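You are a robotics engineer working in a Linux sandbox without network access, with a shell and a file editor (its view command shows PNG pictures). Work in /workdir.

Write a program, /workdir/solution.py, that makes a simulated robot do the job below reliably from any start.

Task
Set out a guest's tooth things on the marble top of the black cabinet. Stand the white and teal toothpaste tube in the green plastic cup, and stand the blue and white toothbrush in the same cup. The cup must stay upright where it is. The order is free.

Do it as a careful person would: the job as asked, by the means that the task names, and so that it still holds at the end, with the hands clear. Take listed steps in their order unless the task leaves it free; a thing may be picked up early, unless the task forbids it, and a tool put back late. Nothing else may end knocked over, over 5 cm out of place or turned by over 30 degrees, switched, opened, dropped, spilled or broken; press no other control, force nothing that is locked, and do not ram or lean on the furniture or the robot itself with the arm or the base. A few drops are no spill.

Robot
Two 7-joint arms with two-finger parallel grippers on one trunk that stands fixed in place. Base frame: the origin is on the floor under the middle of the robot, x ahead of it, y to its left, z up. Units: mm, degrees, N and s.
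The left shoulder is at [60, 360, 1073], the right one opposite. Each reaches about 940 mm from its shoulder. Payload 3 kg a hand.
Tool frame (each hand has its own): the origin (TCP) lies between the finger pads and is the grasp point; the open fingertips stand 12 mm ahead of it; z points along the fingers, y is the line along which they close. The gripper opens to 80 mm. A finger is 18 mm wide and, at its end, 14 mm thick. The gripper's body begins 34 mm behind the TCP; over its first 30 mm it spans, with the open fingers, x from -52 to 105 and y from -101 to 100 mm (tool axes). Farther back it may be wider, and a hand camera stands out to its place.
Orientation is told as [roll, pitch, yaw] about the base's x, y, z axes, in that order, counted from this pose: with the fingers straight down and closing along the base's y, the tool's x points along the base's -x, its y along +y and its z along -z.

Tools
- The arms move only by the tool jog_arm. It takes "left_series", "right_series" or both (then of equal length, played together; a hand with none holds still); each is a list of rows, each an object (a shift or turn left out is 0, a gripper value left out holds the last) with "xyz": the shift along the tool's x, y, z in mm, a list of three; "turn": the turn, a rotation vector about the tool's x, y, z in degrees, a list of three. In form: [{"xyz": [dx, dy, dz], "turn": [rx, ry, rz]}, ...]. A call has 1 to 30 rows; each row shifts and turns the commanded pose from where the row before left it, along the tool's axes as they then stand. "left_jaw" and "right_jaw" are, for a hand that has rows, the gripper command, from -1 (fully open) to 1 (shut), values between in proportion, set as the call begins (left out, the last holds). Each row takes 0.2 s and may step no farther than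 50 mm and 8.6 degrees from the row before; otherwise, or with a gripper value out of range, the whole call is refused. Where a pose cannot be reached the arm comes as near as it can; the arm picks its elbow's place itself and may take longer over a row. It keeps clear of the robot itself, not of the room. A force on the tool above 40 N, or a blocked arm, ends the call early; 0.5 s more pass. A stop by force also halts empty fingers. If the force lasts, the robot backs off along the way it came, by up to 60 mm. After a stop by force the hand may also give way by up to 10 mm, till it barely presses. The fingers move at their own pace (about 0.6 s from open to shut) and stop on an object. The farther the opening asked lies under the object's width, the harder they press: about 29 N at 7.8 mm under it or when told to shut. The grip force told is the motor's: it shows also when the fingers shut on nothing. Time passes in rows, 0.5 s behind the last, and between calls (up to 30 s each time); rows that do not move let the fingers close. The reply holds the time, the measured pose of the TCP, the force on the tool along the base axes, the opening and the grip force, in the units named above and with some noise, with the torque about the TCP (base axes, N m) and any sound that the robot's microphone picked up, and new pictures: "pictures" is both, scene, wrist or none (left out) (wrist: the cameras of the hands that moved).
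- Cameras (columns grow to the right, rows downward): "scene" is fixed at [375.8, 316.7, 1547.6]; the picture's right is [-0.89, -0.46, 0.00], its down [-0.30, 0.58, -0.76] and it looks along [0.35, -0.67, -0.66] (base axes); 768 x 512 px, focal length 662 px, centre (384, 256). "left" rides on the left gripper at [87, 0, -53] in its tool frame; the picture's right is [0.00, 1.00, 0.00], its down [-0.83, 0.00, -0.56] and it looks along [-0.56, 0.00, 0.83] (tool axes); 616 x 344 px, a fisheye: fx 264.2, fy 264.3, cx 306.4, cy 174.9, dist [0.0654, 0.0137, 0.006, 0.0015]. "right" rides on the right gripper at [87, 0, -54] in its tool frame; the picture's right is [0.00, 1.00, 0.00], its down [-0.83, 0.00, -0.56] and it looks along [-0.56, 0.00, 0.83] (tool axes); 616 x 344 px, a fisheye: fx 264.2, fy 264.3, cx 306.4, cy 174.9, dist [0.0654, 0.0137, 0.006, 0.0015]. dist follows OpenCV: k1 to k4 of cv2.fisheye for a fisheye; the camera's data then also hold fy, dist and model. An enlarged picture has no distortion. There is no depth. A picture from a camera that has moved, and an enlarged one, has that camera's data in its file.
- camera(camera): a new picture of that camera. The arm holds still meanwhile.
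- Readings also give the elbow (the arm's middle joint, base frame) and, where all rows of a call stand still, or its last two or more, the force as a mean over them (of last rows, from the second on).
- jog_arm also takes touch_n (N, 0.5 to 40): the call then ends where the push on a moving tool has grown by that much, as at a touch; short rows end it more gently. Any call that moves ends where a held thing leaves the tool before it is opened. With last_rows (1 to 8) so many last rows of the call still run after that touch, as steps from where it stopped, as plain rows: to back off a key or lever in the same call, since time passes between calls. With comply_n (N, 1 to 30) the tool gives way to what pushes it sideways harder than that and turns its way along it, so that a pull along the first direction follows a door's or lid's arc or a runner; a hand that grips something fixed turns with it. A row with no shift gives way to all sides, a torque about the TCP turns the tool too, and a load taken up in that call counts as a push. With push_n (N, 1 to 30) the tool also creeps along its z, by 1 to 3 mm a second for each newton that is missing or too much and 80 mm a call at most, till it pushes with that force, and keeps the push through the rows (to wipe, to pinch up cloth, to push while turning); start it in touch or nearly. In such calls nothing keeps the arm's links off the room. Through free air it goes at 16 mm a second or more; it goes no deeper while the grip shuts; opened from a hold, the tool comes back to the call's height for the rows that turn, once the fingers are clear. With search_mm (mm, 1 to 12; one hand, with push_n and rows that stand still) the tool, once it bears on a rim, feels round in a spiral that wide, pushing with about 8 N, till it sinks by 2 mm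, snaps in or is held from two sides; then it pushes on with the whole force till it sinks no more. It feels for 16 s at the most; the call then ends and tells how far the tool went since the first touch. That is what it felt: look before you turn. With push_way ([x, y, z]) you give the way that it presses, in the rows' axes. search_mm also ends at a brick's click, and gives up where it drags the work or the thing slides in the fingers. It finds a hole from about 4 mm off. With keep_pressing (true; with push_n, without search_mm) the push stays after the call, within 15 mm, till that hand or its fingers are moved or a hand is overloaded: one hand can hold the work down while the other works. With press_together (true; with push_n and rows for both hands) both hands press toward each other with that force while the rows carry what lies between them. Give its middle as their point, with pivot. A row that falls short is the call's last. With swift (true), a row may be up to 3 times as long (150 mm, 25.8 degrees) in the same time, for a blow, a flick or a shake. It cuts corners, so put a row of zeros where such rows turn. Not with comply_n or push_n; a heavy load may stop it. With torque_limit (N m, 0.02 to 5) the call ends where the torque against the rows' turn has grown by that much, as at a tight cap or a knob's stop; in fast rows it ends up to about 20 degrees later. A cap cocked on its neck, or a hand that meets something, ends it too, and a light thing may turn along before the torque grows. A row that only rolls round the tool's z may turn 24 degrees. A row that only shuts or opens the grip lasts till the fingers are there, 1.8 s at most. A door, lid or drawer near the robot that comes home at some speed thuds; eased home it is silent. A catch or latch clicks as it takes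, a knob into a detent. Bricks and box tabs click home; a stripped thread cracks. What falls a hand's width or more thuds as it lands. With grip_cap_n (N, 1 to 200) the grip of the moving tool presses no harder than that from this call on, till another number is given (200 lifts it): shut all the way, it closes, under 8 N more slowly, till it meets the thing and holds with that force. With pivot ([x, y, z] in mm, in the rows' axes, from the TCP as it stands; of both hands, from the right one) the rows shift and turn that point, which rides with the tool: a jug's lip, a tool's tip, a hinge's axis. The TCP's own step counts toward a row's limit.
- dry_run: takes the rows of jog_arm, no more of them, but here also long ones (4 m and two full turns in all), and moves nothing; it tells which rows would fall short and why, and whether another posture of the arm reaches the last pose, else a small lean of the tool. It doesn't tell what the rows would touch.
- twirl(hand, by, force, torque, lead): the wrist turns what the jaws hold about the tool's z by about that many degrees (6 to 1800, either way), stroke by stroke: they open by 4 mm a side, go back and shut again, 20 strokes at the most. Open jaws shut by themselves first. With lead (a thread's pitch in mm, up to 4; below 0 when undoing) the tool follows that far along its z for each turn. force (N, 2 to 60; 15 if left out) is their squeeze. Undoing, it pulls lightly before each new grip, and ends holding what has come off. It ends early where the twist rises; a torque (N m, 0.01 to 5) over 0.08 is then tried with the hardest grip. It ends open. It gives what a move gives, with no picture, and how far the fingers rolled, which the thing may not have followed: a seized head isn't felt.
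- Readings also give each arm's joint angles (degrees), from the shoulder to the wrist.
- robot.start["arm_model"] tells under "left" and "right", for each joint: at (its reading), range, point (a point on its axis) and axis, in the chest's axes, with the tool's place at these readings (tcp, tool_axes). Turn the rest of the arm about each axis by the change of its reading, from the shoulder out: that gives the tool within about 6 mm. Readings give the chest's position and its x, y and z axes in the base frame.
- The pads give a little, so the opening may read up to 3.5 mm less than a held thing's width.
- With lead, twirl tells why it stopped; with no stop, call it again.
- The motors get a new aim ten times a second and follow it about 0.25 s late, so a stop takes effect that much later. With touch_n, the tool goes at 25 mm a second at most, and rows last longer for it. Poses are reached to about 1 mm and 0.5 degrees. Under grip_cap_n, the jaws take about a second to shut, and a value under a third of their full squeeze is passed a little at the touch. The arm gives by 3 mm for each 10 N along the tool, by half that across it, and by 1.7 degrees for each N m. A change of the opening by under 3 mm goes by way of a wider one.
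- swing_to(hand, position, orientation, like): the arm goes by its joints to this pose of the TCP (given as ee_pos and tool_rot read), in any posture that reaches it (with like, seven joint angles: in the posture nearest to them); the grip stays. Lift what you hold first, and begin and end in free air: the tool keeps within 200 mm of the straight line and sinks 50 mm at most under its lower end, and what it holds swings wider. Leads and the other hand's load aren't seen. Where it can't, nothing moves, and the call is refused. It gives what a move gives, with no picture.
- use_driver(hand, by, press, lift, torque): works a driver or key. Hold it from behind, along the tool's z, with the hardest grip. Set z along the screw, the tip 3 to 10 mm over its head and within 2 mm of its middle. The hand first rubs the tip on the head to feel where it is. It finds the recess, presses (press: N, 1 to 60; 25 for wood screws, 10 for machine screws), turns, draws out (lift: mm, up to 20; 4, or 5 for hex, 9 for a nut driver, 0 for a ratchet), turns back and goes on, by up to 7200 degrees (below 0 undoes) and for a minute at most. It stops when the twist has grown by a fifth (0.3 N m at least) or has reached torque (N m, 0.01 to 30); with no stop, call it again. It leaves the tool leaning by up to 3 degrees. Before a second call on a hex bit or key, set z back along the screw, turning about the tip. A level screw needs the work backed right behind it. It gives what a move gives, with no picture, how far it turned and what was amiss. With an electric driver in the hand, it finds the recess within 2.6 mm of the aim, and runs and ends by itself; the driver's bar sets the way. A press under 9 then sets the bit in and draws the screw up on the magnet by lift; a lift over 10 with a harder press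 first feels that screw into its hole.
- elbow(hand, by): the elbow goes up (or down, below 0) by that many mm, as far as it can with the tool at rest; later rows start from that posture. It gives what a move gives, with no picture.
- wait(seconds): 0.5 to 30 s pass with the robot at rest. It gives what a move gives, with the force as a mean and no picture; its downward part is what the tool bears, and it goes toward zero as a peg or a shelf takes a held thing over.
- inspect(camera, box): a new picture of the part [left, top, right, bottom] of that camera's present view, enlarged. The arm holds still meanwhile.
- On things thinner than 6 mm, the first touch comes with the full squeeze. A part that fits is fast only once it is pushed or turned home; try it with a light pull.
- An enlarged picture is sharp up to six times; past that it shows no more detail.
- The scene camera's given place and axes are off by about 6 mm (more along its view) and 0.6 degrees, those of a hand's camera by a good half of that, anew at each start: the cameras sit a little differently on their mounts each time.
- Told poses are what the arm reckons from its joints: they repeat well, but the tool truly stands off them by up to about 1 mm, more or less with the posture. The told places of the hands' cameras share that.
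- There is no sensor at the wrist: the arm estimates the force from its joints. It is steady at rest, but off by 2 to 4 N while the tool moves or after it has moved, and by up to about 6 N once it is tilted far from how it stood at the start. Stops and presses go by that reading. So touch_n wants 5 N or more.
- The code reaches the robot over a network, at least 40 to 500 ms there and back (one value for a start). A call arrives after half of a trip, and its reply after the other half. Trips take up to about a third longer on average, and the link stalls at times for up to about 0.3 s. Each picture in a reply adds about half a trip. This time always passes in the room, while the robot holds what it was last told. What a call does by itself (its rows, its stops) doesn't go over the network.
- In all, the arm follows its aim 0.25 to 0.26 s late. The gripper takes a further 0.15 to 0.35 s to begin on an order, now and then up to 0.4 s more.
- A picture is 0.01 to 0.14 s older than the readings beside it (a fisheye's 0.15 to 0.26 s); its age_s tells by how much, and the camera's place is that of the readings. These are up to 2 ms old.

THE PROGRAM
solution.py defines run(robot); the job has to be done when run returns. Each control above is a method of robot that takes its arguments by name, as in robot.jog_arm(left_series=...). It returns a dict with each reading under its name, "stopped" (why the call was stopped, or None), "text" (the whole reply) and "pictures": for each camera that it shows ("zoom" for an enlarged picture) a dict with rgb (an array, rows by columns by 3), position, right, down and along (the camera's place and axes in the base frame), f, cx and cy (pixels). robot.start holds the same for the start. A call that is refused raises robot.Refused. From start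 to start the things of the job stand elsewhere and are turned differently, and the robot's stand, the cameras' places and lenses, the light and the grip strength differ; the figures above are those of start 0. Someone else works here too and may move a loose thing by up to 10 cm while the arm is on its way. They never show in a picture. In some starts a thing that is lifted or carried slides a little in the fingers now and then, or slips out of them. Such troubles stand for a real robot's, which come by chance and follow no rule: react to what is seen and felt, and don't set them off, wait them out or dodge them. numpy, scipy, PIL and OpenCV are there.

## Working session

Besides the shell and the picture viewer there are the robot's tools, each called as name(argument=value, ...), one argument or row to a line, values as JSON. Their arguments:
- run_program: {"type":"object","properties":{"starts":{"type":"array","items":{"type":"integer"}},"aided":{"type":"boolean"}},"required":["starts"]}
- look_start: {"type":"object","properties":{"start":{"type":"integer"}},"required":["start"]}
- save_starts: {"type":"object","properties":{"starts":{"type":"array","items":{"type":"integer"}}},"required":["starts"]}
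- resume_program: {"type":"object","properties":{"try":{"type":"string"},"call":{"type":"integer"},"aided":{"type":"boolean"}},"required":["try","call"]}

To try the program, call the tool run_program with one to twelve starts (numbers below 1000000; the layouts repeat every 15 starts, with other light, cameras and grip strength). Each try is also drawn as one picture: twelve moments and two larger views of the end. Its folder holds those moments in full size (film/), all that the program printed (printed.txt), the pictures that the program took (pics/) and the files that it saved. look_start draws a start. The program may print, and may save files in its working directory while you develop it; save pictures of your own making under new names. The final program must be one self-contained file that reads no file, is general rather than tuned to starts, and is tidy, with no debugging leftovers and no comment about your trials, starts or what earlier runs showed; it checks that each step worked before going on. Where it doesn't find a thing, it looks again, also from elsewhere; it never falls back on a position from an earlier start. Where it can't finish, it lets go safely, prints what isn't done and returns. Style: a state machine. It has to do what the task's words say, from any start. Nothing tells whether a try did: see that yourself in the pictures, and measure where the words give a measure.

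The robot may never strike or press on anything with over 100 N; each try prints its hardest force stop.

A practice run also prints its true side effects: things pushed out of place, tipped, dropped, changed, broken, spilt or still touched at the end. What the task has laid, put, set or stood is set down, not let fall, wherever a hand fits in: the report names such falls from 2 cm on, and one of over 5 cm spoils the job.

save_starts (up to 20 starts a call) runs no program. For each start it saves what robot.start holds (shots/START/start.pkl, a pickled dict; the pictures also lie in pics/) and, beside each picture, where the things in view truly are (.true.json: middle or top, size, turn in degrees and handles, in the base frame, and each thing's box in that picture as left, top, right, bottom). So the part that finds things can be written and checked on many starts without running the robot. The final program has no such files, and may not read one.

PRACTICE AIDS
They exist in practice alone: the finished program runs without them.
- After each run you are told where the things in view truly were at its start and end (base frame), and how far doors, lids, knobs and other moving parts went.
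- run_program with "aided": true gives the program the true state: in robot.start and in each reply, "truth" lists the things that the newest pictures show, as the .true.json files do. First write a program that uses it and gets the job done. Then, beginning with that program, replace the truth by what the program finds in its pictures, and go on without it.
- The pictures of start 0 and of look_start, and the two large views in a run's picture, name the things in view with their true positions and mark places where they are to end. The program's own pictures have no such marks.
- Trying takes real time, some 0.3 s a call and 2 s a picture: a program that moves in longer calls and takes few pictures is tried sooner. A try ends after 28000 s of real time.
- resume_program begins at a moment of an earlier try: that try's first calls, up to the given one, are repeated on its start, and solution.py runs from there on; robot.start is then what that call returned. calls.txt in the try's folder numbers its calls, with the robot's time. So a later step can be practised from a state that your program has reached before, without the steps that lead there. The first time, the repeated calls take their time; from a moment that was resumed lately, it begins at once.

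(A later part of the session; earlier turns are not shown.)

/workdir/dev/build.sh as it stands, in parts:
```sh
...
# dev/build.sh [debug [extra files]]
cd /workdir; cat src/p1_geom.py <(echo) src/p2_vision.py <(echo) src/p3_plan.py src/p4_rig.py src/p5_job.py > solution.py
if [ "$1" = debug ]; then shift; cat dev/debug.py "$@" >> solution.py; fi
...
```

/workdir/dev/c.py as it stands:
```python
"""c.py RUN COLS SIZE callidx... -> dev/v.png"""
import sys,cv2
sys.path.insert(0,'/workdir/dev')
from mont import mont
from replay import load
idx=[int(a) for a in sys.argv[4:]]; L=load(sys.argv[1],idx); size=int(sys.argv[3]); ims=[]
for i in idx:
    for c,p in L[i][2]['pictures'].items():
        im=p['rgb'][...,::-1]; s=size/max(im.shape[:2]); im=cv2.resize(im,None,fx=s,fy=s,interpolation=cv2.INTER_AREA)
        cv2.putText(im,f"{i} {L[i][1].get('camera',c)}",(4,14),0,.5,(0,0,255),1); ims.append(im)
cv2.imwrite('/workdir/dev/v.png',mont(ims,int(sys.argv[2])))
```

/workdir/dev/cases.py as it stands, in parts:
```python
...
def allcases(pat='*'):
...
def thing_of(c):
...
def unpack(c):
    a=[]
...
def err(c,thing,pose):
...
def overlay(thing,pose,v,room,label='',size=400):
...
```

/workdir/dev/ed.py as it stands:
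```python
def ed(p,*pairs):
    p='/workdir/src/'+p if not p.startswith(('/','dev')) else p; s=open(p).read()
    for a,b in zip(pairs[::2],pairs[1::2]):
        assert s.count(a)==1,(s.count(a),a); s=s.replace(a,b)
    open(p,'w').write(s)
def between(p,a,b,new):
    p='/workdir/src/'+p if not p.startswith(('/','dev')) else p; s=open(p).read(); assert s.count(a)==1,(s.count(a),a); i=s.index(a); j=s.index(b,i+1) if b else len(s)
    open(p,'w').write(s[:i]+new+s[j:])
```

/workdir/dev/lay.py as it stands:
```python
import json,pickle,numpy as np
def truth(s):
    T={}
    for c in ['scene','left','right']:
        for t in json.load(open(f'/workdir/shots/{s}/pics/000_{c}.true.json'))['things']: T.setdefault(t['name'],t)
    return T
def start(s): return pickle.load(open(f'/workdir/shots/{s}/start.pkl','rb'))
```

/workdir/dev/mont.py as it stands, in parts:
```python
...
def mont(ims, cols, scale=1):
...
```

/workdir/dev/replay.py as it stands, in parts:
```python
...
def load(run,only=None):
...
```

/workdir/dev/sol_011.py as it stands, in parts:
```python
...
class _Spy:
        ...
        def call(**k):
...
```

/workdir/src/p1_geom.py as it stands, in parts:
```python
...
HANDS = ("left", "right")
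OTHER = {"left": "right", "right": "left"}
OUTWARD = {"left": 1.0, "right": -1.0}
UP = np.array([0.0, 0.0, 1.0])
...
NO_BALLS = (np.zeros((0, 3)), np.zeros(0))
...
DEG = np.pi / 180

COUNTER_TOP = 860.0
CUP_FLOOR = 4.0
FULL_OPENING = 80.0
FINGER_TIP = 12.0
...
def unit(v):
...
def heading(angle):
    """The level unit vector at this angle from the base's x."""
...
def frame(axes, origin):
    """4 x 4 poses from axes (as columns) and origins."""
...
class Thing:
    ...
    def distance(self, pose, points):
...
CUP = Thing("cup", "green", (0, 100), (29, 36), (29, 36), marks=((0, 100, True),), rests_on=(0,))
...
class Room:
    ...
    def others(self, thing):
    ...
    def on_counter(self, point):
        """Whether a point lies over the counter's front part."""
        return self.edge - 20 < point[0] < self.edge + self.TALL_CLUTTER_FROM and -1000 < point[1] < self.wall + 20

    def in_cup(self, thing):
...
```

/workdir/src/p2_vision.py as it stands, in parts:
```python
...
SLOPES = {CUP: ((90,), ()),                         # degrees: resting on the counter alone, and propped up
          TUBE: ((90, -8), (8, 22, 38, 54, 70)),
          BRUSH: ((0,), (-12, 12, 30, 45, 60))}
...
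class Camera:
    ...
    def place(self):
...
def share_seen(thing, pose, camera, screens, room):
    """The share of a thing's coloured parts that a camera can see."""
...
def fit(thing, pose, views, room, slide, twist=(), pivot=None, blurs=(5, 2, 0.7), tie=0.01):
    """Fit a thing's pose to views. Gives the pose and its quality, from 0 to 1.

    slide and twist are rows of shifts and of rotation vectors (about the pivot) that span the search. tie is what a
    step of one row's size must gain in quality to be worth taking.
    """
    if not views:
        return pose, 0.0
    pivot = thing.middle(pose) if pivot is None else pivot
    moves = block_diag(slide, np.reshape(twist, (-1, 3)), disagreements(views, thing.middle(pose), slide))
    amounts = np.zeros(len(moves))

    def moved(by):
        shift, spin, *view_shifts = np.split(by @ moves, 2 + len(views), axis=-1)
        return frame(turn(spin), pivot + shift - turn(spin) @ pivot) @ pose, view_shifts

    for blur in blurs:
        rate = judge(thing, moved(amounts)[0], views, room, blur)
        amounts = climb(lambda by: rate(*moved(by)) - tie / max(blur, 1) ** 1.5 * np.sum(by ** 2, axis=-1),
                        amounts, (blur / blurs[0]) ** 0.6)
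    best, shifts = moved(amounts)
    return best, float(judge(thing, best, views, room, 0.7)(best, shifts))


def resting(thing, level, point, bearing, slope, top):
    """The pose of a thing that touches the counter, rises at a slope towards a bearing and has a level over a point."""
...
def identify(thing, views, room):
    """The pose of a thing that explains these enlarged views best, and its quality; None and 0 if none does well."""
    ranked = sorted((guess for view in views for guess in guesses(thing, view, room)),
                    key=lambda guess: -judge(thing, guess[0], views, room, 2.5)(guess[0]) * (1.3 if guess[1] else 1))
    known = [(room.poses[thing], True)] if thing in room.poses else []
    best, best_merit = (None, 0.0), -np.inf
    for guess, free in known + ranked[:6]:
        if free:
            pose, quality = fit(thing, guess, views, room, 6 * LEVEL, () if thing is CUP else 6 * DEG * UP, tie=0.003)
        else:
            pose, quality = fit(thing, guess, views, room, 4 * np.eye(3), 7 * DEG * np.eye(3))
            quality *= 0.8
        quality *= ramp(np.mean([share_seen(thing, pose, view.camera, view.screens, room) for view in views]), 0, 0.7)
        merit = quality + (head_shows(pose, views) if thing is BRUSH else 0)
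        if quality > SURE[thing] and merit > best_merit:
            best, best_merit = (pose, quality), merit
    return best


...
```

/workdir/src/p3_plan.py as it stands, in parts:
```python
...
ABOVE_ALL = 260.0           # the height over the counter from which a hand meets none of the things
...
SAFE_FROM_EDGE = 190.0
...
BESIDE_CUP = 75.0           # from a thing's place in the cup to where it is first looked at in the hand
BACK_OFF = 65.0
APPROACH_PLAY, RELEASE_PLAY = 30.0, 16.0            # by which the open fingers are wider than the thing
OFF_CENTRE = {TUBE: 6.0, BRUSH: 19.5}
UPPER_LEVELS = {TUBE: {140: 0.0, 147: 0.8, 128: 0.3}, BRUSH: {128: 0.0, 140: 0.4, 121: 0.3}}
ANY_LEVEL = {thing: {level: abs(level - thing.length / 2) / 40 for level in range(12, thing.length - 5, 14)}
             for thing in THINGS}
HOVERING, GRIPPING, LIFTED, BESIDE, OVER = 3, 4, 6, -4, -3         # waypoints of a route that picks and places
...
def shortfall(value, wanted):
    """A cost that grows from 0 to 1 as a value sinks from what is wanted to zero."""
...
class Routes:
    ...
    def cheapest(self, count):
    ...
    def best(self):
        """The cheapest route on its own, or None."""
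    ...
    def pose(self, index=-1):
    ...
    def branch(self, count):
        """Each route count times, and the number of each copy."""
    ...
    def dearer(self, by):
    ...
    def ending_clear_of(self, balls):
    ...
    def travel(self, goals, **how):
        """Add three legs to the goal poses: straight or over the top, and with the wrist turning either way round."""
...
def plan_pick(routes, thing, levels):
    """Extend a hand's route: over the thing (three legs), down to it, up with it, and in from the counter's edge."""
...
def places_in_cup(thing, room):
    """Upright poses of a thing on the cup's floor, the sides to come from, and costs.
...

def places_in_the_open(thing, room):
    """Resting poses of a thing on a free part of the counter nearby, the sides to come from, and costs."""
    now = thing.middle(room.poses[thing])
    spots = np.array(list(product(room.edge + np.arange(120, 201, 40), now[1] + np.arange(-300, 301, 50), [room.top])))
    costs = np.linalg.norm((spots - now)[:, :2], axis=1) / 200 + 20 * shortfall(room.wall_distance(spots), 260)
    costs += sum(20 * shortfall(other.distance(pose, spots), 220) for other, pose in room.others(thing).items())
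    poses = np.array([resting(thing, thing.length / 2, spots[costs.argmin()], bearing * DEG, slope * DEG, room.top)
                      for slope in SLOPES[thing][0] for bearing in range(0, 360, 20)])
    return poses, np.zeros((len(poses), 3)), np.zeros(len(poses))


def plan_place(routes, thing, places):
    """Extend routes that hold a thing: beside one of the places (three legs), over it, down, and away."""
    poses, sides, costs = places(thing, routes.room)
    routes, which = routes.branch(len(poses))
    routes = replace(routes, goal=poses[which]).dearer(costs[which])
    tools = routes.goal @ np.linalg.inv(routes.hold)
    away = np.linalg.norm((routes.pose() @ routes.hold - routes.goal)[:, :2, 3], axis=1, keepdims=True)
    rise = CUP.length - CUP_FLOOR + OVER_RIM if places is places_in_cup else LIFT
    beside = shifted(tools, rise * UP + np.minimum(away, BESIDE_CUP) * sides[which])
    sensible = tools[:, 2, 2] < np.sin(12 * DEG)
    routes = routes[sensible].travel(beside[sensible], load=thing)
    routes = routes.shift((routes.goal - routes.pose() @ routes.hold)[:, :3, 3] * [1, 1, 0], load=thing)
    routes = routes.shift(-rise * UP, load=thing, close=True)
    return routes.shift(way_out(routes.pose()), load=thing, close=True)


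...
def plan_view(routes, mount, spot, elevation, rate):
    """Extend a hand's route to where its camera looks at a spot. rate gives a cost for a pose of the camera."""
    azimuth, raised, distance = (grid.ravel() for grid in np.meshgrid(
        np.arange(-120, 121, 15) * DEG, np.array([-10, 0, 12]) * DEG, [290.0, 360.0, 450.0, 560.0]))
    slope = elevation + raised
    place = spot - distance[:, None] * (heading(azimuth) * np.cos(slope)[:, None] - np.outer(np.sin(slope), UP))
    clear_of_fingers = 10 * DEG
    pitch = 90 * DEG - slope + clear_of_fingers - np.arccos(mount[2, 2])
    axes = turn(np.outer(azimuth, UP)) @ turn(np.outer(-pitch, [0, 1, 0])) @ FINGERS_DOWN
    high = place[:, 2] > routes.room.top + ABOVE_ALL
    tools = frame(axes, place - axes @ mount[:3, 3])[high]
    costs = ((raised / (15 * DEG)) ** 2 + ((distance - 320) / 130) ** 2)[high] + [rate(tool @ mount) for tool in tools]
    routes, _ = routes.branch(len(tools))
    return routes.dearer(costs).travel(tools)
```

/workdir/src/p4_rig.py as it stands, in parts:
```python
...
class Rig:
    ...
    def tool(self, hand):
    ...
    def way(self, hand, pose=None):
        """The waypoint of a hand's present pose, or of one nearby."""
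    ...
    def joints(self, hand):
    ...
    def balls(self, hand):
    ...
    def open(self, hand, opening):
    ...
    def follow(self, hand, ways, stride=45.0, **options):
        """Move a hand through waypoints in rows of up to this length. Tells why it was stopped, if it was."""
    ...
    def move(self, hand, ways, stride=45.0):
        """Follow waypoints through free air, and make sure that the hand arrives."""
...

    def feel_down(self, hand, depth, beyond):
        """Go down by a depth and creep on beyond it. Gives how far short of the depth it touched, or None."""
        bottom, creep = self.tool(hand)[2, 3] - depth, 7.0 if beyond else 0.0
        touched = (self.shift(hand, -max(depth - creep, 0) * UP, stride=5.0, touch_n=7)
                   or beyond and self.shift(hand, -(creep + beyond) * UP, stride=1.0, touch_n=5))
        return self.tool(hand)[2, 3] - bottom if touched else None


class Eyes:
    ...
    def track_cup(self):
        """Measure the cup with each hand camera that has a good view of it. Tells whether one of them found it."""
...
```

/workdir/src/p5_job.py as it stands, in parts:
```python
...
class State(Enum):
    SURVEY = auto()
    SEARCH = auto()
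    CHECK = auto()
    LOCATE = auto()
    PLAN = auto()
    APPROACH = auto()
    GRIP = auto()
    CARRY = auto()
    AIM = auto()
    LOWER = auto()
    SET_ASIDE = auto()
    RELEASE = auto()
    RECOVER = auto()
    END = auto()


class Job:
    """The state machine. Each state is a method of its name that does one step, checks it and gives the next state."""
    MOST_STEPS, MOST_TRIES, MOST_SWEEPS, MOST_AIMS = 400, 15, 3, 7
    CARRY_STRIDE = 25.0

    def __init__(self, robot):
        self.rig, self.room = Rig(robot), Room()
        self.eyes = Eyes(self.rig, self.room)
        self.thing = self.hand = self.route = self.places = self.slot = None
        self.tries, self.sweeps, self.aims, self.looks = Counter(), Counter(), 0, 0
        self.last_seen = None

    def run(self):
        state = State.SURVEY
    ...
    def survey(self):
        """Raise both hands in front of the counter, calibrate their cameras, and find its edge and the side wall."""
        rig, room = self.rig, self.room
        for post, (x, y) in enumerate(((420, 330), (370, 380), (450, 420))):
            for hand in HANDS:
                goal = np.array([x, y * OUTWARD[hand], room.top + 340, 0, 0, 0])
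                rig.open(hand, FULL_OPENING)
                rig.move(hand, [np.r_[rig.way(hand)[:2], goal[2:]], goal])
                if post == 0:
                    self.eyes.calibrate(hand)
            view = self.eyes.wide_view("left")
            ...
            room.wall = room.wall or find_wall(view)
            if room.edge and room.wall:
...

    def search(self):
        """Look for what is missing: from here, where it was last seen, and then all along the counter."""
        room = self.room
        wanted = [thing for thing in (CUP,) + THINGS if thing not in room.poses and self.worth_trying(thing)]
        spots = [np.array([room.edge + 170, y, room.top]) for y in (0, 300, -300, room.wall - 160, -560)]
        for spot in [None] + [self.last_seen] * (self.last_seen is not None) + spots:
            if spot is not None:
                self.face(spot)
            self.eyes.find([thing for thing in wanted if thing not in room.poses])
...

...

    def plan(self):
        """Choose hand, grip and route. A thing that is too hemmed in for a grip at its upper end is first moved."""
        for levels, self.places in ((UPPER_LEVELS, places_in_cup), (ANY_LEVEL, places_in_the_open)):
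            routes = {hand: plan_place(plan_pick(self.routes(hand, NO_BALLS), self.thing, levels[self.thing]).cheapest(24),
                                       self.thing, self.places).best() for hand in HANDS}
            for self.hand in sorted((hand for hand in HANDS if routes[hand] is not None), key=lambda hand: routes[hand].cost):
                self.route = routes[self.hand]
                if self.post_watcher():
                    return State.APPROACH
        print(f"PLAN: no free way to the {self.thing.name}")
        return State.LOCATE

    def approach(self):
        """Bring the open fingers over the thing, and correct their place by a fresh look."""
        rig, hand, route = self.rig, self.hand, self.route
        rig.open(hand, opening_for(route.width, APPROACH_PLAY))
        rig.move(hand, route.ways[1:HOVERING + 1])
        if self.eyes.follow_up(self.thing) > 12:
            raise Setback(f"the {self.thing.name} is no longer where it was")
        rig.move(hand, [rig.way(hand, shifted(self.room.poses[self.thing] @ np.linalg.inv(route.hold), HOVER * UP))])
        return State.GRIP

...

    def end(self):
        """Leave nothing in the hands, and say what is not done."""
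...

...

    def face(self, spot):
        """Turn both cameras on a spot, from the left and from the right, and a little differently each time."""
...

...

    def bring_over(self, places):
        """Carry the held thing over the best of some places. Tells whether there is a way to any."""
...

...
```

View /workdir/runs/011_start210/film.png

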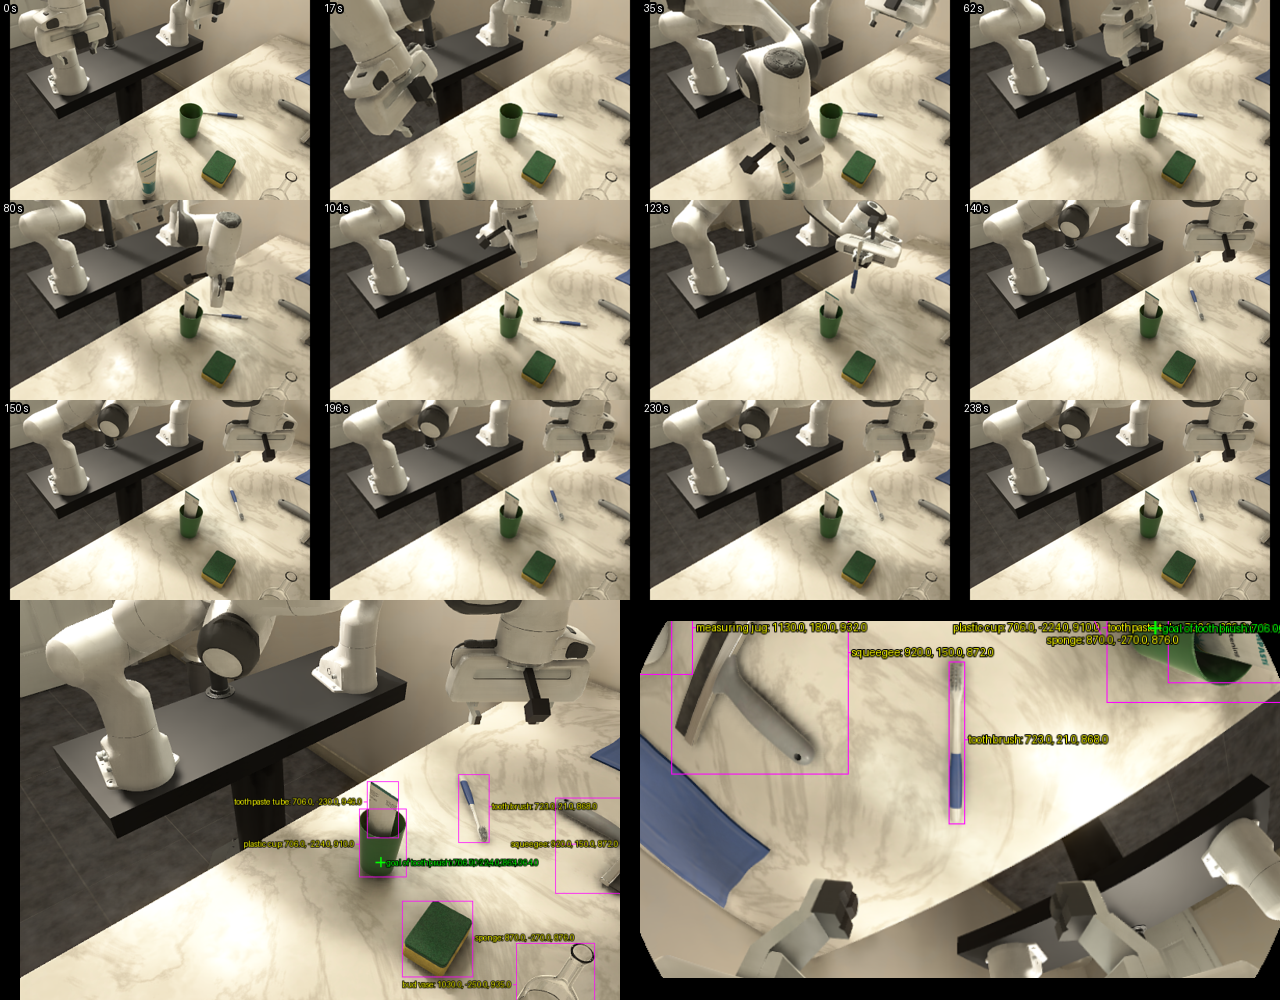

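```bash
cd /workdir; export OMP_NUM_THREADS=1 OPENBLAS_NUM_THREADS=1
(python3 dev/harvest.py dev/sol_011.py 011_start210 011_start208 011_start206 011_start200 011_start201 011_start12 &
python3 dev/harvest.py dev/sol_011.py 011_start202 011_start203 011_start204 011_start205 011_start207 011_start209; wait)
cat > dev/show.py <<'E'
"""show.py RUN:call[,call..] ... -> overlay of the present code's fit"""
from cases import *
ims=[]
for arg in sys.argv[1:]:
    run,calls=arg.split(':'); calls=[int(x) for x in calls.split(',')]
    for c in allcases(run):
        if c['call'] in calls and c['fn']!='blue_in_cup':
            a=unpack(c); th=thing_of(c); r=globals()[c['fn']](*a,**c['kw']); p,q=r if isinstance(r,tuple) else (r,-1)
            print(run,c['call'],c['by'],round(q,2),err(c,th,p))
            views=[x for x in a if isinstance(x,list)][0]; room=[x for x in a if isinstance(x,Room)][0]
            ims+=[overlay(th,p,v,room,f"{c['run'][4:]} {c['call']} {c['by']} {q:.2f}") for v in views]
cv2.imwrite('/workdir/dev/v.png',mont(ims[:16],4))
E
cd dev; python3 show.py 011_start210:96,99,113 011_start208:95,99; grep -B8 -A6 "GRIP: the" ../runs/011_start206/printed.txt | cut -c1-190
```

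```text
011_start202 50 False
011_start203 41 False
011_start204 56 False
011_start205 44 False
011_start210 86 False
011_start207 41 False
011_start208 57 False
011_start209 46 False
011_start206 54 False
011_start200 40 False
011_start201 49 False
011_start12 39 False
011_start210 96 follow_up 0.72 [-0.3859421  -0.72837326  0.        ]
011_start210 99 in_hand 0.33 [ 1.62561325 -5.0630636  -1.65047864]
011_start210 113 find 0.58 [ -94.69135335 -213.646208    -72.99270311]
011_start208 95 follow_up 0.69 [ 0.68746739 -0.53162597  0.        ]
011_start208 99 in_hand 0.27 [-1.01851492 -5.23232643 -2.05950987]
    left places_in_cup cost 5.0 width 8.0 level 140 grip [  0.  -0. -52.] place [-90.  -0. -90.] watch [-381.   -1.  367.]
APPROACH  #68 t=73.8 cpu=13
    #69 left [555.1, 420.6, 1112.5] o 38.5 g 0.0 F [-0.5, -0.6, -0.2]  
    #72 fit q 0.87 [0.93, 0.6] n [56, 80] moved 0.5 toothbrush [665.8 360.  865. ] yaw -52 slope 0.0 | err [ 0.8 -2.  -3. ] tyaw -53.0 ttilt 0
GRIP  #73 t=79.0 cpu=13
    #75 left [693.1, 324.2, 875.2] o 38.5 g 0.0 F [-1.7, -0.4, 0.1] stopped in row 9 (left hand): the force on the tool changed by as much as was asked; the c 
    #77 fit q 0.54 [0.0, -0.11] n [48, 77] moved 7.8 toothbrush [661.3 366.4 865. ] yaw -51 slope 0.0 | err [ -5.7 -48.6  -3. ] tyaw -49.0 ttilt 10
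    #78 left [693.2, 324.2, 875.2] o 0.0 g 21.9 F [-1.2, -0.3, 0.1]  
GRIP: the fingers are empty
RECOVER  #78 t=86.2 cpu=13
    #79 left [693.3, 324.3, 875.2] o 16.1 g 0.1 F [-1.3, -0.1, -0.1]  
    true ([719.0, -241.0, 910.0], 123.0, 0) ([720.0, -248.0, 946.0], 0.0, 0) ([667.0, 415.0, 868.0], -49.0, 11)
CHECK  #81 t=91.8 cpu=13
    #86 identify 1v [0.94 0.94 0.18] cup [ 721.1 -241.4  910. ] yaw 143 slope 90.0 | err [ 2.1 -0.4  0. ] tyaw 123.0 ttilt 0
    #86 identify 1v [0.87 0.88] cup [ 719.2 -240.8  910. ] yaw -172 slope 90.0 | err [0.2 0.2 0. ] tyaw 123.0 ttilt 0
```

View /workdir/dev/v.png

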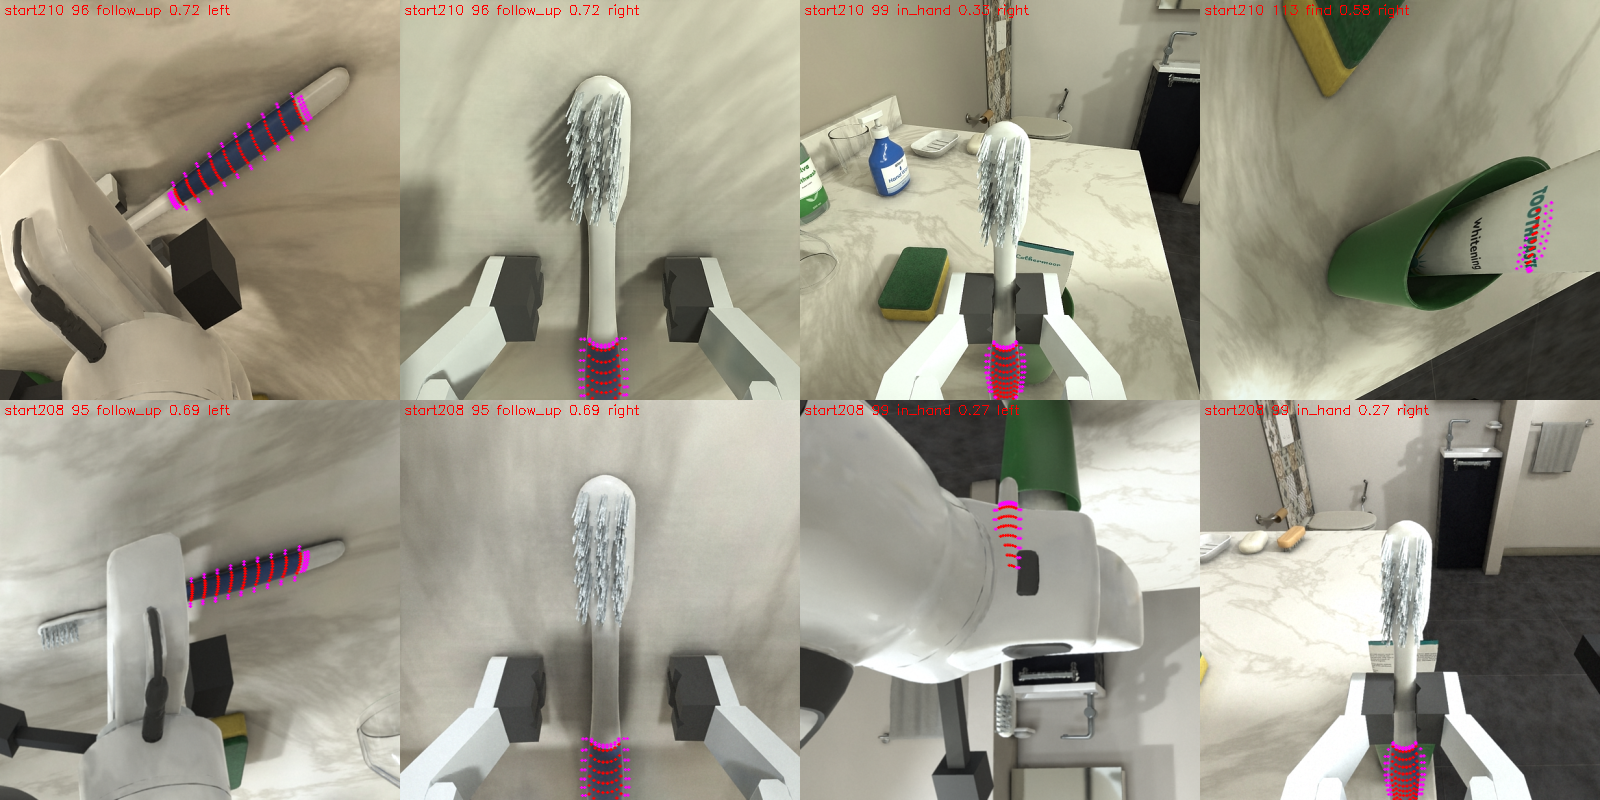

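```bash
cd /workdir; python3 - <<'E'
import pickle,numpy as np,glob
for run in ['010_start12','010_start2','011_start208','011_start204','010_start7']:
    L=pickle.load(open(f'/workdir/runs/{run}/log.pkl','rb'))
    J=[r for n,k,r in L if n=='jog_arm']
    for h in ('left','right'):
        print(run,h,' '.join(f"{r[h+'_joint angles'][0]:.0f}/{r[h+'_joint angles'][2]:.0f}" for r in J[::max(len(J)//14,1)]))
E
```

```text
010_start12 left 1/3 32/-38 32/-38 56/-3 40/-10 47/-14 41/-12 42/-18 43/-20 42/-12 47/-24 56/-16 40/-40 34/-34 11/-15 5/-18
010_start12 right 14/4 -12/-43 29/-26 36/-45 31/-43 38/-28 31/-34 53/-10 32/-44 38/-26 34/-36 33/-32 61/3 61/3 61/3 61/3
010_start2 left 3/2 22/18 19/4 10/-14 27/-15 16/-12 29/-18 18/-15 31/-21 21/-19 34/-25 24/-23 24/-23 25/-41 5/22 34/-8
010_start2 right 17/4 4/-3 4/-3 33/5 25/-7 33/-5 26/-8 33/-4 26/-8 34/-4 25/-8 34/-4 39/-19 34/-10 34/-9 18/-6
011_start208 left 11/-4 35/7 17/10 17/10 17/10 17/10 22/7 24/23 4/-4 4/-4 4/-4 4/-4 26/9 18/4 25/7 -9/55 -23/62
011_start208 right -3/-2 9/-20 14/-15 25/-14 27/-10 28/-8 25/4 25/4 28/-12 33/-17 38/-6 37/-5 32/-12 29/0 29/1 29/1 29/1
011_start204 left 6/-1 24/8 -1/18 -1/18 19/19 20/18 -13/30 -13/30 -13/30 -13/30 -17/19 -13/25 -17/54 -22/53 -26/56
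011_start204 right 3/-1 -6/-12 7/-22 18/-25 17/-25 17/-46 18/-50 76/-70 84/-65 129/-110 142/-119 141/-119 141/-119 141/-119 138/-120
010_start7 left 5/0 17/8 5/3 5/3 5/3 5/3 5/3 17/-2 14/1 18/12 18/13 15/12 17/14 17/13 -18/54 -17/53 -25/55
010_start7 right 11/5 17/2 15/1 19/6 28/-3 29/-6 29/-6 23/1 19/13 19/13 19/13 40/-8 12/19 12/19 12/19 12/19 12/15
```

```bash
cd /workdir/dev; python3 - <<'E'
from lay import *
import glob,collections
E=[520,520,570,520,570,520,470,470,520,570,470,520,470,520,570];W=[690,790,740,690,740,740,690,740,690,690,690,740,690,690,740]
D=collections.defaultdict(list)
for s in list(range(20))+list(range(120,160)):
    for n,t in truth(s).items():
        if 'centre' in t: D[n].append((t['centre'][0]-E[s%15],t['centre'][1]-W[s%15],t['centre'][2],*t.get('size',[0,0,0])))
for f in glob.glob('/workdir/runs/011*/log.pkl'):
    s=int(f.split('start')[1].split('/')[0]); seen=set()
    for n,k,r in pickle.load(open(f,'rb')):
        T=r.get('truth') or []
        for t in (T['things'] if isinstance(T,dict) else T):
            if 'centre' in t and t['name'] not in seen and 'tooth' not in t['name']: seen.add(t['name']); D[t['name']].append((t['centre'][0]-E[s%15],t['centre'][1]-W[s%15],t['centre'][2],*t.get('size',[0,0,0])))
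for n,v in D.items():
    v=np.array(v); print(f'{n:28}',len(v),v.min(0)[:3],v.max(0)[:3],v[0,3:])
E
python3 c.py 011_start210 3 616 6 7 8 4 5
```

```text
toothpaste tube              60 [   76. -1194.   942.] [ 329. -782.  942.] [ 56.  36. 165.]
toothbrush                   60 [  58. -772.  868.] [ 210. -123.  868.] [190.  15.  17.]
plastic cup                  68 [  41. -981.  910.] [ 307. -543.  910.] [ 74.  72. 100.]
squeegee                     36 [ 400. -540.  872.] [ 400. -540.  872.] [250. 180.  25.]
sponge                       44 [ 350. -960.  876.] [ 350. -960.  876.] [0. 0. 0.]
bud vase                     15 [ 510. -940.  935.] [ 510. -940.  935.] [ 69.  69. 150.]
bathroom spray trigger       9 [ 617. -796. 1085.] [ 617. -796. 1085.] [0. 0. 0.]
soap dispenser pump          15 [  530. -1160.  1018.] [  530. -1160.  1018.] [0. 0. 0.]
nail brush                   7 [  325. -1400.   877.] [  325. -1400.   877.] [95. 36. 34.]
soap dispenser               9 [  530. -1170.   928.] [  530. -1170.   928.] [ 78.  50. 137.]
bar of soap                  5 [  420. -1390.   875.] [  420. -1390.   875.] [87. 57. 30.]
top right drawer             7 [  255. -1255.   693.] [  256. -1255.   693.] [0. 0. 0.]
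soap dish                    4 [  530. -1360.   872.] [  530. -1360.   872.] [125.  90.  24.]
mouthwash bottle             7 [  640. -1050.   966.] [  640. -1050.   966.] [ 76.  76. 213.]
bathroom spray               8 [ 630. -830.  995.] [ 630. -830.  995.] [111.  58. 270.]
lid                          5 [  640. -1050.  1061.] [  640. -1050.  1061.] [38. 38. 30.]
top left drawer              7 [ 256. -215.  693.] [ 256. -215.  693.] [0. 0. 0.]
left cupboard door           7 [  51. -584.  462.] [  51. -584.  462.] [0. 0. 0.]
glass spray trigger          7 [ 609. -650. 1085.] [ 609. -650. 1085.] [0. 0. 0.]
microfibre cloth             5 [ 441. -181.  863.] [ 441. -181.  863.] [0. 0. 0.]
measuring jug                10 [ 610. -510.  932.] [ 610. -510.  932.] [173. 120. 145.]
middle left drawer           4 [ 253. -215.  481.] [ 253. -215.  481.] [0. 0. 0.]
glass spray                  7 [ 630. -680.  995.] [ 630. -680.  995.] [111.  58. 270.]
right cupboard door          2 [  51. -886.  462.] [  51. -886.  462.] [0. 0. 0.]
toilet roll                  3 [ 656. -365.  909.] [ 656. -365.  909.] [110. 110.  98.]
```

View /workdir/dev/v.png

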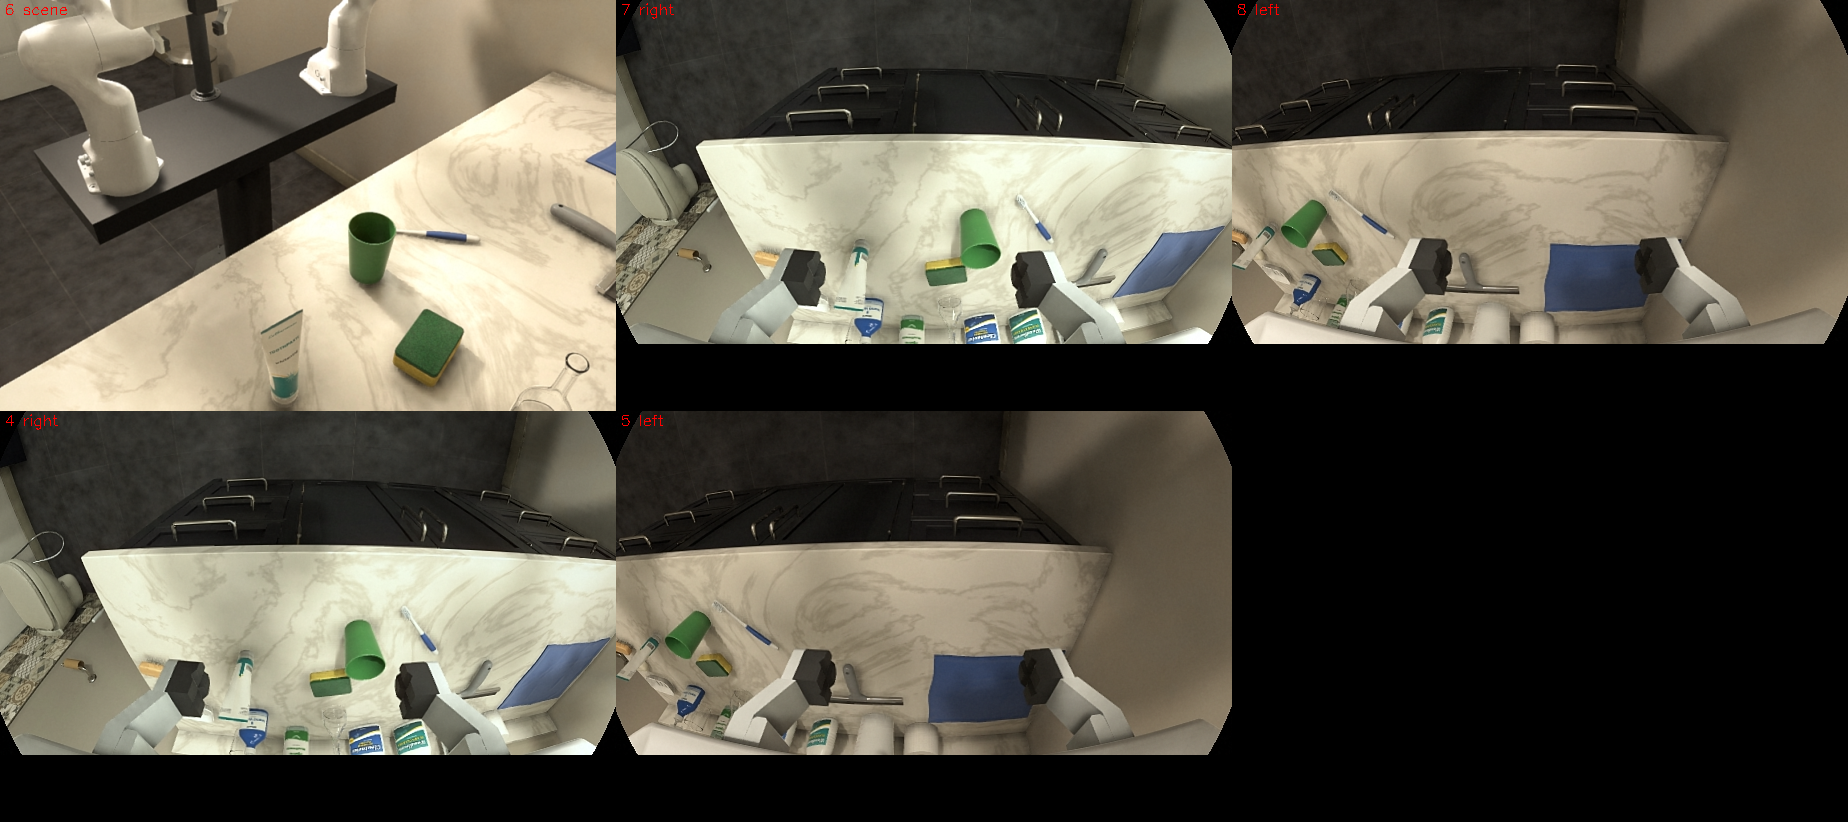

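```bash
cd /workdir; cat > /tmp/e.py <<'E'
import sys; sys.path.insert(0,'/workdir/dev')
from ed import *
ed('p1_geom.py',"COUNTER_TOP = 860.0\n","COUNTER_TOP = 860.0\nCOUNTER_LENGTH = 1470.0\n",
"        return self.edge - 20 < point[0] < self.edge + self.TALL_CLUTTER_FROM and -1000 < point[1] < self.wall + 20\n",
"        return -20 < point[0] - self.edge < self.TALL_CLUTTER_FROM and -20 < self.wall - point[1] < COUNTER_LENGTH\n")
ed('p2_vision.py',"""    amounts = np.zeros(len(moves))

    def moved(by):
        shift, spin, *view_shifts = np.split(by @ moves, 2 + len(views), axis=-1)
""","""    amounts = np.zeros(len(moves))
    limits = np.where(np.arange(len(moves)) < len(slide) + len(twist), np.inf, 2.0)

    def moved(by):
        shift, spin, *view_shifts = np.split(np.clip(by, -limits, limits) @ moves, 2 + len(views), axis=-1)
""","for view in views]), 0, 0.7)","for view in views]), 0.2, 0.75)")
between('p3_plan.py',"def places_in_the_open","def plan_place",'''def places_in_the_open(thing, room):
    """Resting poses of a thing on free parts of the counter, best on the side from which it is to go into the cup."""
    cup = room.poses[CUP][:3, 3]
    handiest = cup + ELBOW_ROOM * unit(places_in_cup(thing, room)[1].mean(axis=0))
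    spots = np.array([[room.edge + SAFE_FROM_EDGE - 30, room.wall - along, room.top]
                      for along in np.linspace(ELBOW_ROOM, COUNTER_LENGTH - ELBOW_ROOM, 9)])
    costs = np.linalg.norm(spots - handiest, axis=1) / 100
    costs += sum(30 * shortfall(other.distance(pose, spots), ELBOW_ROOM) for other, pose in room.others(thing).items())
    choices = list(product(np.argsort(costs)[:4], range(0, 360, 36), SLOPES[thing][0]))
    poses = np.array([resting(thing, thing.length / 2, spots[spot], bearing * DEG, slope * DEG, room.top)
                      for spot, bearing, slope in choices])
    return poses, np.zeros((len(poses), 3)), np.array([costs[spot] for spot, _, _ in choices])


''')
ed('p3_plan.py',"BACK_OFF = 65.0\n","BACK_OFF = 65.0\nELBOW_ROOM = 260.0          # round a thing that is set aside\n",
'''    high = place[:, 2] > routes.room.top + ABOVE_ALL
    tools = frame(axes, place - axes @ mount[:3, 3])[high]
    costs = ((raised / (15 * DEG)) ** 2 + ((distance - 320) / 130) ** 2)[high] + [rate(tool @ mount) for tool in tools]
    routes, _ = routes.branch(len(tools))
    return routes.dearer(costs).travel(tools)''','''    tools = frame(axes, place - axes @ mount[:3, 3])
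    costs = (raised / (15 * DEG)) ** 2 + ((distance - 320) / 130) ** 2
    costs += [rate(camera) if camera[2, 3] > routes.room.top + ABOVE_ALL else np.inf for camera in tools @ mount]
    usable = np.isfinite(costs)
    routes, _ = routes.branch(usable.sum())
    return routes.dearer(costs[usable]).travel(tools[usable])''')
ed('p4_rig.py','''    def feel_down(self''','''    def withdraw(self, hand, place):
        """Take a hand up and back to a place, fingers down, and its arm to a posture like the one it began with."""
        goal = np.r_[place, 0, 0, 0]
        risen = 0.75 * self.way(hand) + 0.25 * goal
        risen[2] = goal[2]
        self.open(hand, FULL_OPENING)
        self.follow(hand, [risen, goal])
        with suppress(self.robot.Refused):
            self.readings.update(self.robot.swing_to(hand=hand, position=goal[:3].tolist(), orientation=[0, 0, 0],
                                                     like=np.degrees(self.arms[hand].at).tolist()))
            self.yaws[hand] = 0.0

    def feel_down(self''')
ed('p5_job.py',"    RECOVER = auto()\n","    RECOVER = auto()\n    REGROUP = auto()\n",
"    CARRY_STRIDE = 25.0\n","    CARRY_STRIDE = 25.0\n    RESTS = ((420, 330), (370, 380), (450, 420))    # where a hand may wait: so far ahead and so far out to its side\n",
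'''        rig, room = self.rig, self.room
        for post, (x, y) in enumerate(((420, 330), (370, 380), (450, 420))):
            for hand in HANDS:
                goal = np.array([x, y * OUTWARD[hand], room.top + 340, 0, 0, 0])
                rig.open(hand, FULL_OPENING)
                rig.move(hand, [np.r_[rig.way(hand)[:2], goal[2:]], goal])
                if post == 0:
''','''        room = self.room
        for number in range(len(self.RESTS)):
            for hand in HANDS:
                self.rest(hand, number)
                if number == 0:
''','''    def end(self):''','''    def regroup(self):
        """Bring both arms back to easy postures, for a fresh try from there."""
        for hand in HANDS:
            self.rest(hand, self.tries[self.thing])
        return State.LOCATE

    def end(self):''')
between('p5_job.py',"    def plan(self):","    def approach",'''    def plan(self):
        """Choose hand, grip and route, and post the other hand. A thing that cannot go straight in is first moved."""
        for levels, self.places in ((UPPER_LEVELS, places_in_cup), (ANY_LEVEL, places_in_the_open)):
            options = []
            for hand in HANDS:
                picks = plan_pick(self.routes(hand, NO_BALLS), self.thing, levels[self.thing]).cheapest(24)
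                route = plan_place(picks, self.thing, self.places).best()
                post = None if route is None else self.watching_post(hand, route)
                if post is not None:
                    options.append((route.cost + post.cost, hand, route, post))
            if options:
                _, hand, self.route, post = min(options)
                self.rig.move(OTHER[hand], post.ways[1:])
                self.eyes.track_cup()
                self.hand = hand
                return State.APPROACH
        print(f"PLAN: no free way to the {self.thing.name}")
        return State.REGROUP

''')
between('p5_job.py',"    def face(self","    def bring_over",'''    def rest(self, hand, number=0):
        ahead, out = self.RESTS[number % len(self.RESTS)]
        self.rig.withdraw(hand, [ahead, out * OUTWARD[hand], self.room.top + ABOVE_ALL + 80])

    def face(self, spot):
        """Turn both cameras on a spot, from the left and from the right, and a little differently each time."""
        swing, elevation = np.radians(((0, 50), (15, 44), (-15, 56))[self.looks % 3])
        self.looks += 1

        def route_of(hand):
            wanted = heading(np.arctan2(spot[1], spot[0]) * 0.7 - OUTWARD[hand] * 45 * DEG + swing)
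            return plan_view(self.routes(hand, self.rig.balls(OTHER[hand])), self.eyes.mounts[hand], spot, elevation,
                             lambda camera: 14 * (1 - unit((spot - camera[:3, 3]) * [1, 1, 0]) @ wanted)).best()

        between = np.mean([self.rig.tool(hand)[1, 3] for hand in HANDS])
        for hand in HANDS if spot[1] > between else HANDS[::-1]:
            self.rig.open(hand, FULL_OPENING)
            route = route_of(hand)
            if route is None:
                self.rest(hand)
                route = route_of(hand)
            if route is not None:
                self.rig.move(hand, route.ways[1:])

    def watching_post(self, hand, route):
        """A route of the other hand to where it is out of the way and sees the grip, the held thing and the cup."""
        room, thing, watcher = self.room, self.thing, OTHER[hand]
        spot, closing = room.poses[CUP][:3, 3] + 130 * UP, route.pose(OVER)[:3, 1]
        sights = ((thing, GRIPPING), (thing, BESIDE), (thing, OVER), (CUP, BESIDE), (CUP, OVER))
        weights = np.array([3, 6, 10, 15, 15])
        least_shares = np.array([0, 0.3, 0.45, 0.72, 0.72]) * (self.places is places_in_cup)
        scenes = []
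        for what, at in sights:
            centres, radii = route.arm.balls(route.joints[at], route.width)
            scenes.append((what, room.poses[CUP] if what is CUP else route.pose(at) @ route.hold, (centres, 1.2 * radii)))

        def rate(pose):
            camera = replace(self.eyes.lenses[watcher], pose=pose)
            shares = np.array([share_seen(what, at, camera, screens, room) for what, at, screens in scenes])
            askew = 1 - (unit((spot - camera.place) * [1, 1, 0]) @ closing) ** 2
            return weights @ (1 - shares) + 6 * askew if np.all(shares >= least_shares) else np.inf

        swept = route.arm.balls(np.linspace(route.joints[:-1], route.joints[1:], 5), route.width)
        return plan_view(self.routes(watcher, self.rig.balls(hand)), self.eyes.mounts[watcher], spot, 32 * DEG,
                         rate).ending_clear_of(swept).best()

''')
E
python3 /tmp/e.py; dev/build.sh debug; cat dev/tplan2.py | head -50
```

```text
1526 solution.py
import sys; sys.path.insert(0,'dev')
src=open('dev/tplan.py').read().split("if __name__")[0]; exec(src)
rng=np.random.default_rng(int(sys.argv[1])); res=[]
for k in range(int(sys.argv[2])):
    s=k%15; T=truth(s); st=start(s); room=Room(edge=EDGE[s],wall=WALL[s])
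    t=T['toothpaste tube']['centre'];b=T['toothbrush']['centre'];c=T['beaker']['top']
    while True:
        j=lambda p,r: np.array(p[:2])+rng.uniform(-r,r,2)
        C=standing(*j(c,40),0); u=rng.uniform(0,.7)*(k%2)
        Bp=lying(BRUSH,*j(np.array(b)*(1-u)+u*np.array(c),70),rng.uniform(-np.pi,np.pi))
        lie=k%2
        Tp=lying(TUBE,*j(t,110),rng.uniform(-np.pi,np.pi)) if lie else standing(*j(t,60),rng.uniform(-np.pi,np.pi))
        P={CUP:C,BRUSH:Bp,TUBE:Tp}; ok=True
        for a in P:
            o=a.outline(P[a]); ok&=o[:,0].min()>room.edge and o[:,0].max()<room.edge+350 and o[:,1].max()<room.wall-10
            for b_ in P:
                if b_ is not a and b_ is not CUP: ok&=(a.distance(P[a],carried(P[b_],b_.balls()[:,:3]))-b_.balls()[:,3]).min()>10
        if ok: break
    room.poses=dict(P); sim=Sim(st,room); side=np.array([0,1.,0]); out=''
    for th in THINGS:
        rs={h:plan(sim,h,th,side) for h in HANDS}; cs={h:(r.cost[0] if r else np.inf) for h,r in rs.items()}; h=min(cs,key=cs.get)
        res.append((th.name,lie,cs[h]))
        if cs[h]>9:
            print(k,th.name,'lie',lie,{a:round(b,1) for a,b in cs.items()},'cup',C[:2,3].round(),'thing',th.middle(P[th])[:2].round(),'dir',np.degrees(np.arctan2(P[th][1,2],P[th][0,2])).round(),'edge',room.edge,'wall',room.wall,flush=True)
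        if th is TUBE: room.poses[TUBE]=(rs[h].pose(10)@rs[h].hold)[0] if rs[h] else shifted(C,[0,-7,4])
for n,l in [('toothpaste tube',0),('toothpaste tube',1),('toothbrush',0),('toothbrush',1)]:
    v=np.array([r[2] for r in res if r[:2]==(n,l)]); print(n,l,np.round(np.median(v),1),np.isinf(v).sum(),len(v))
```

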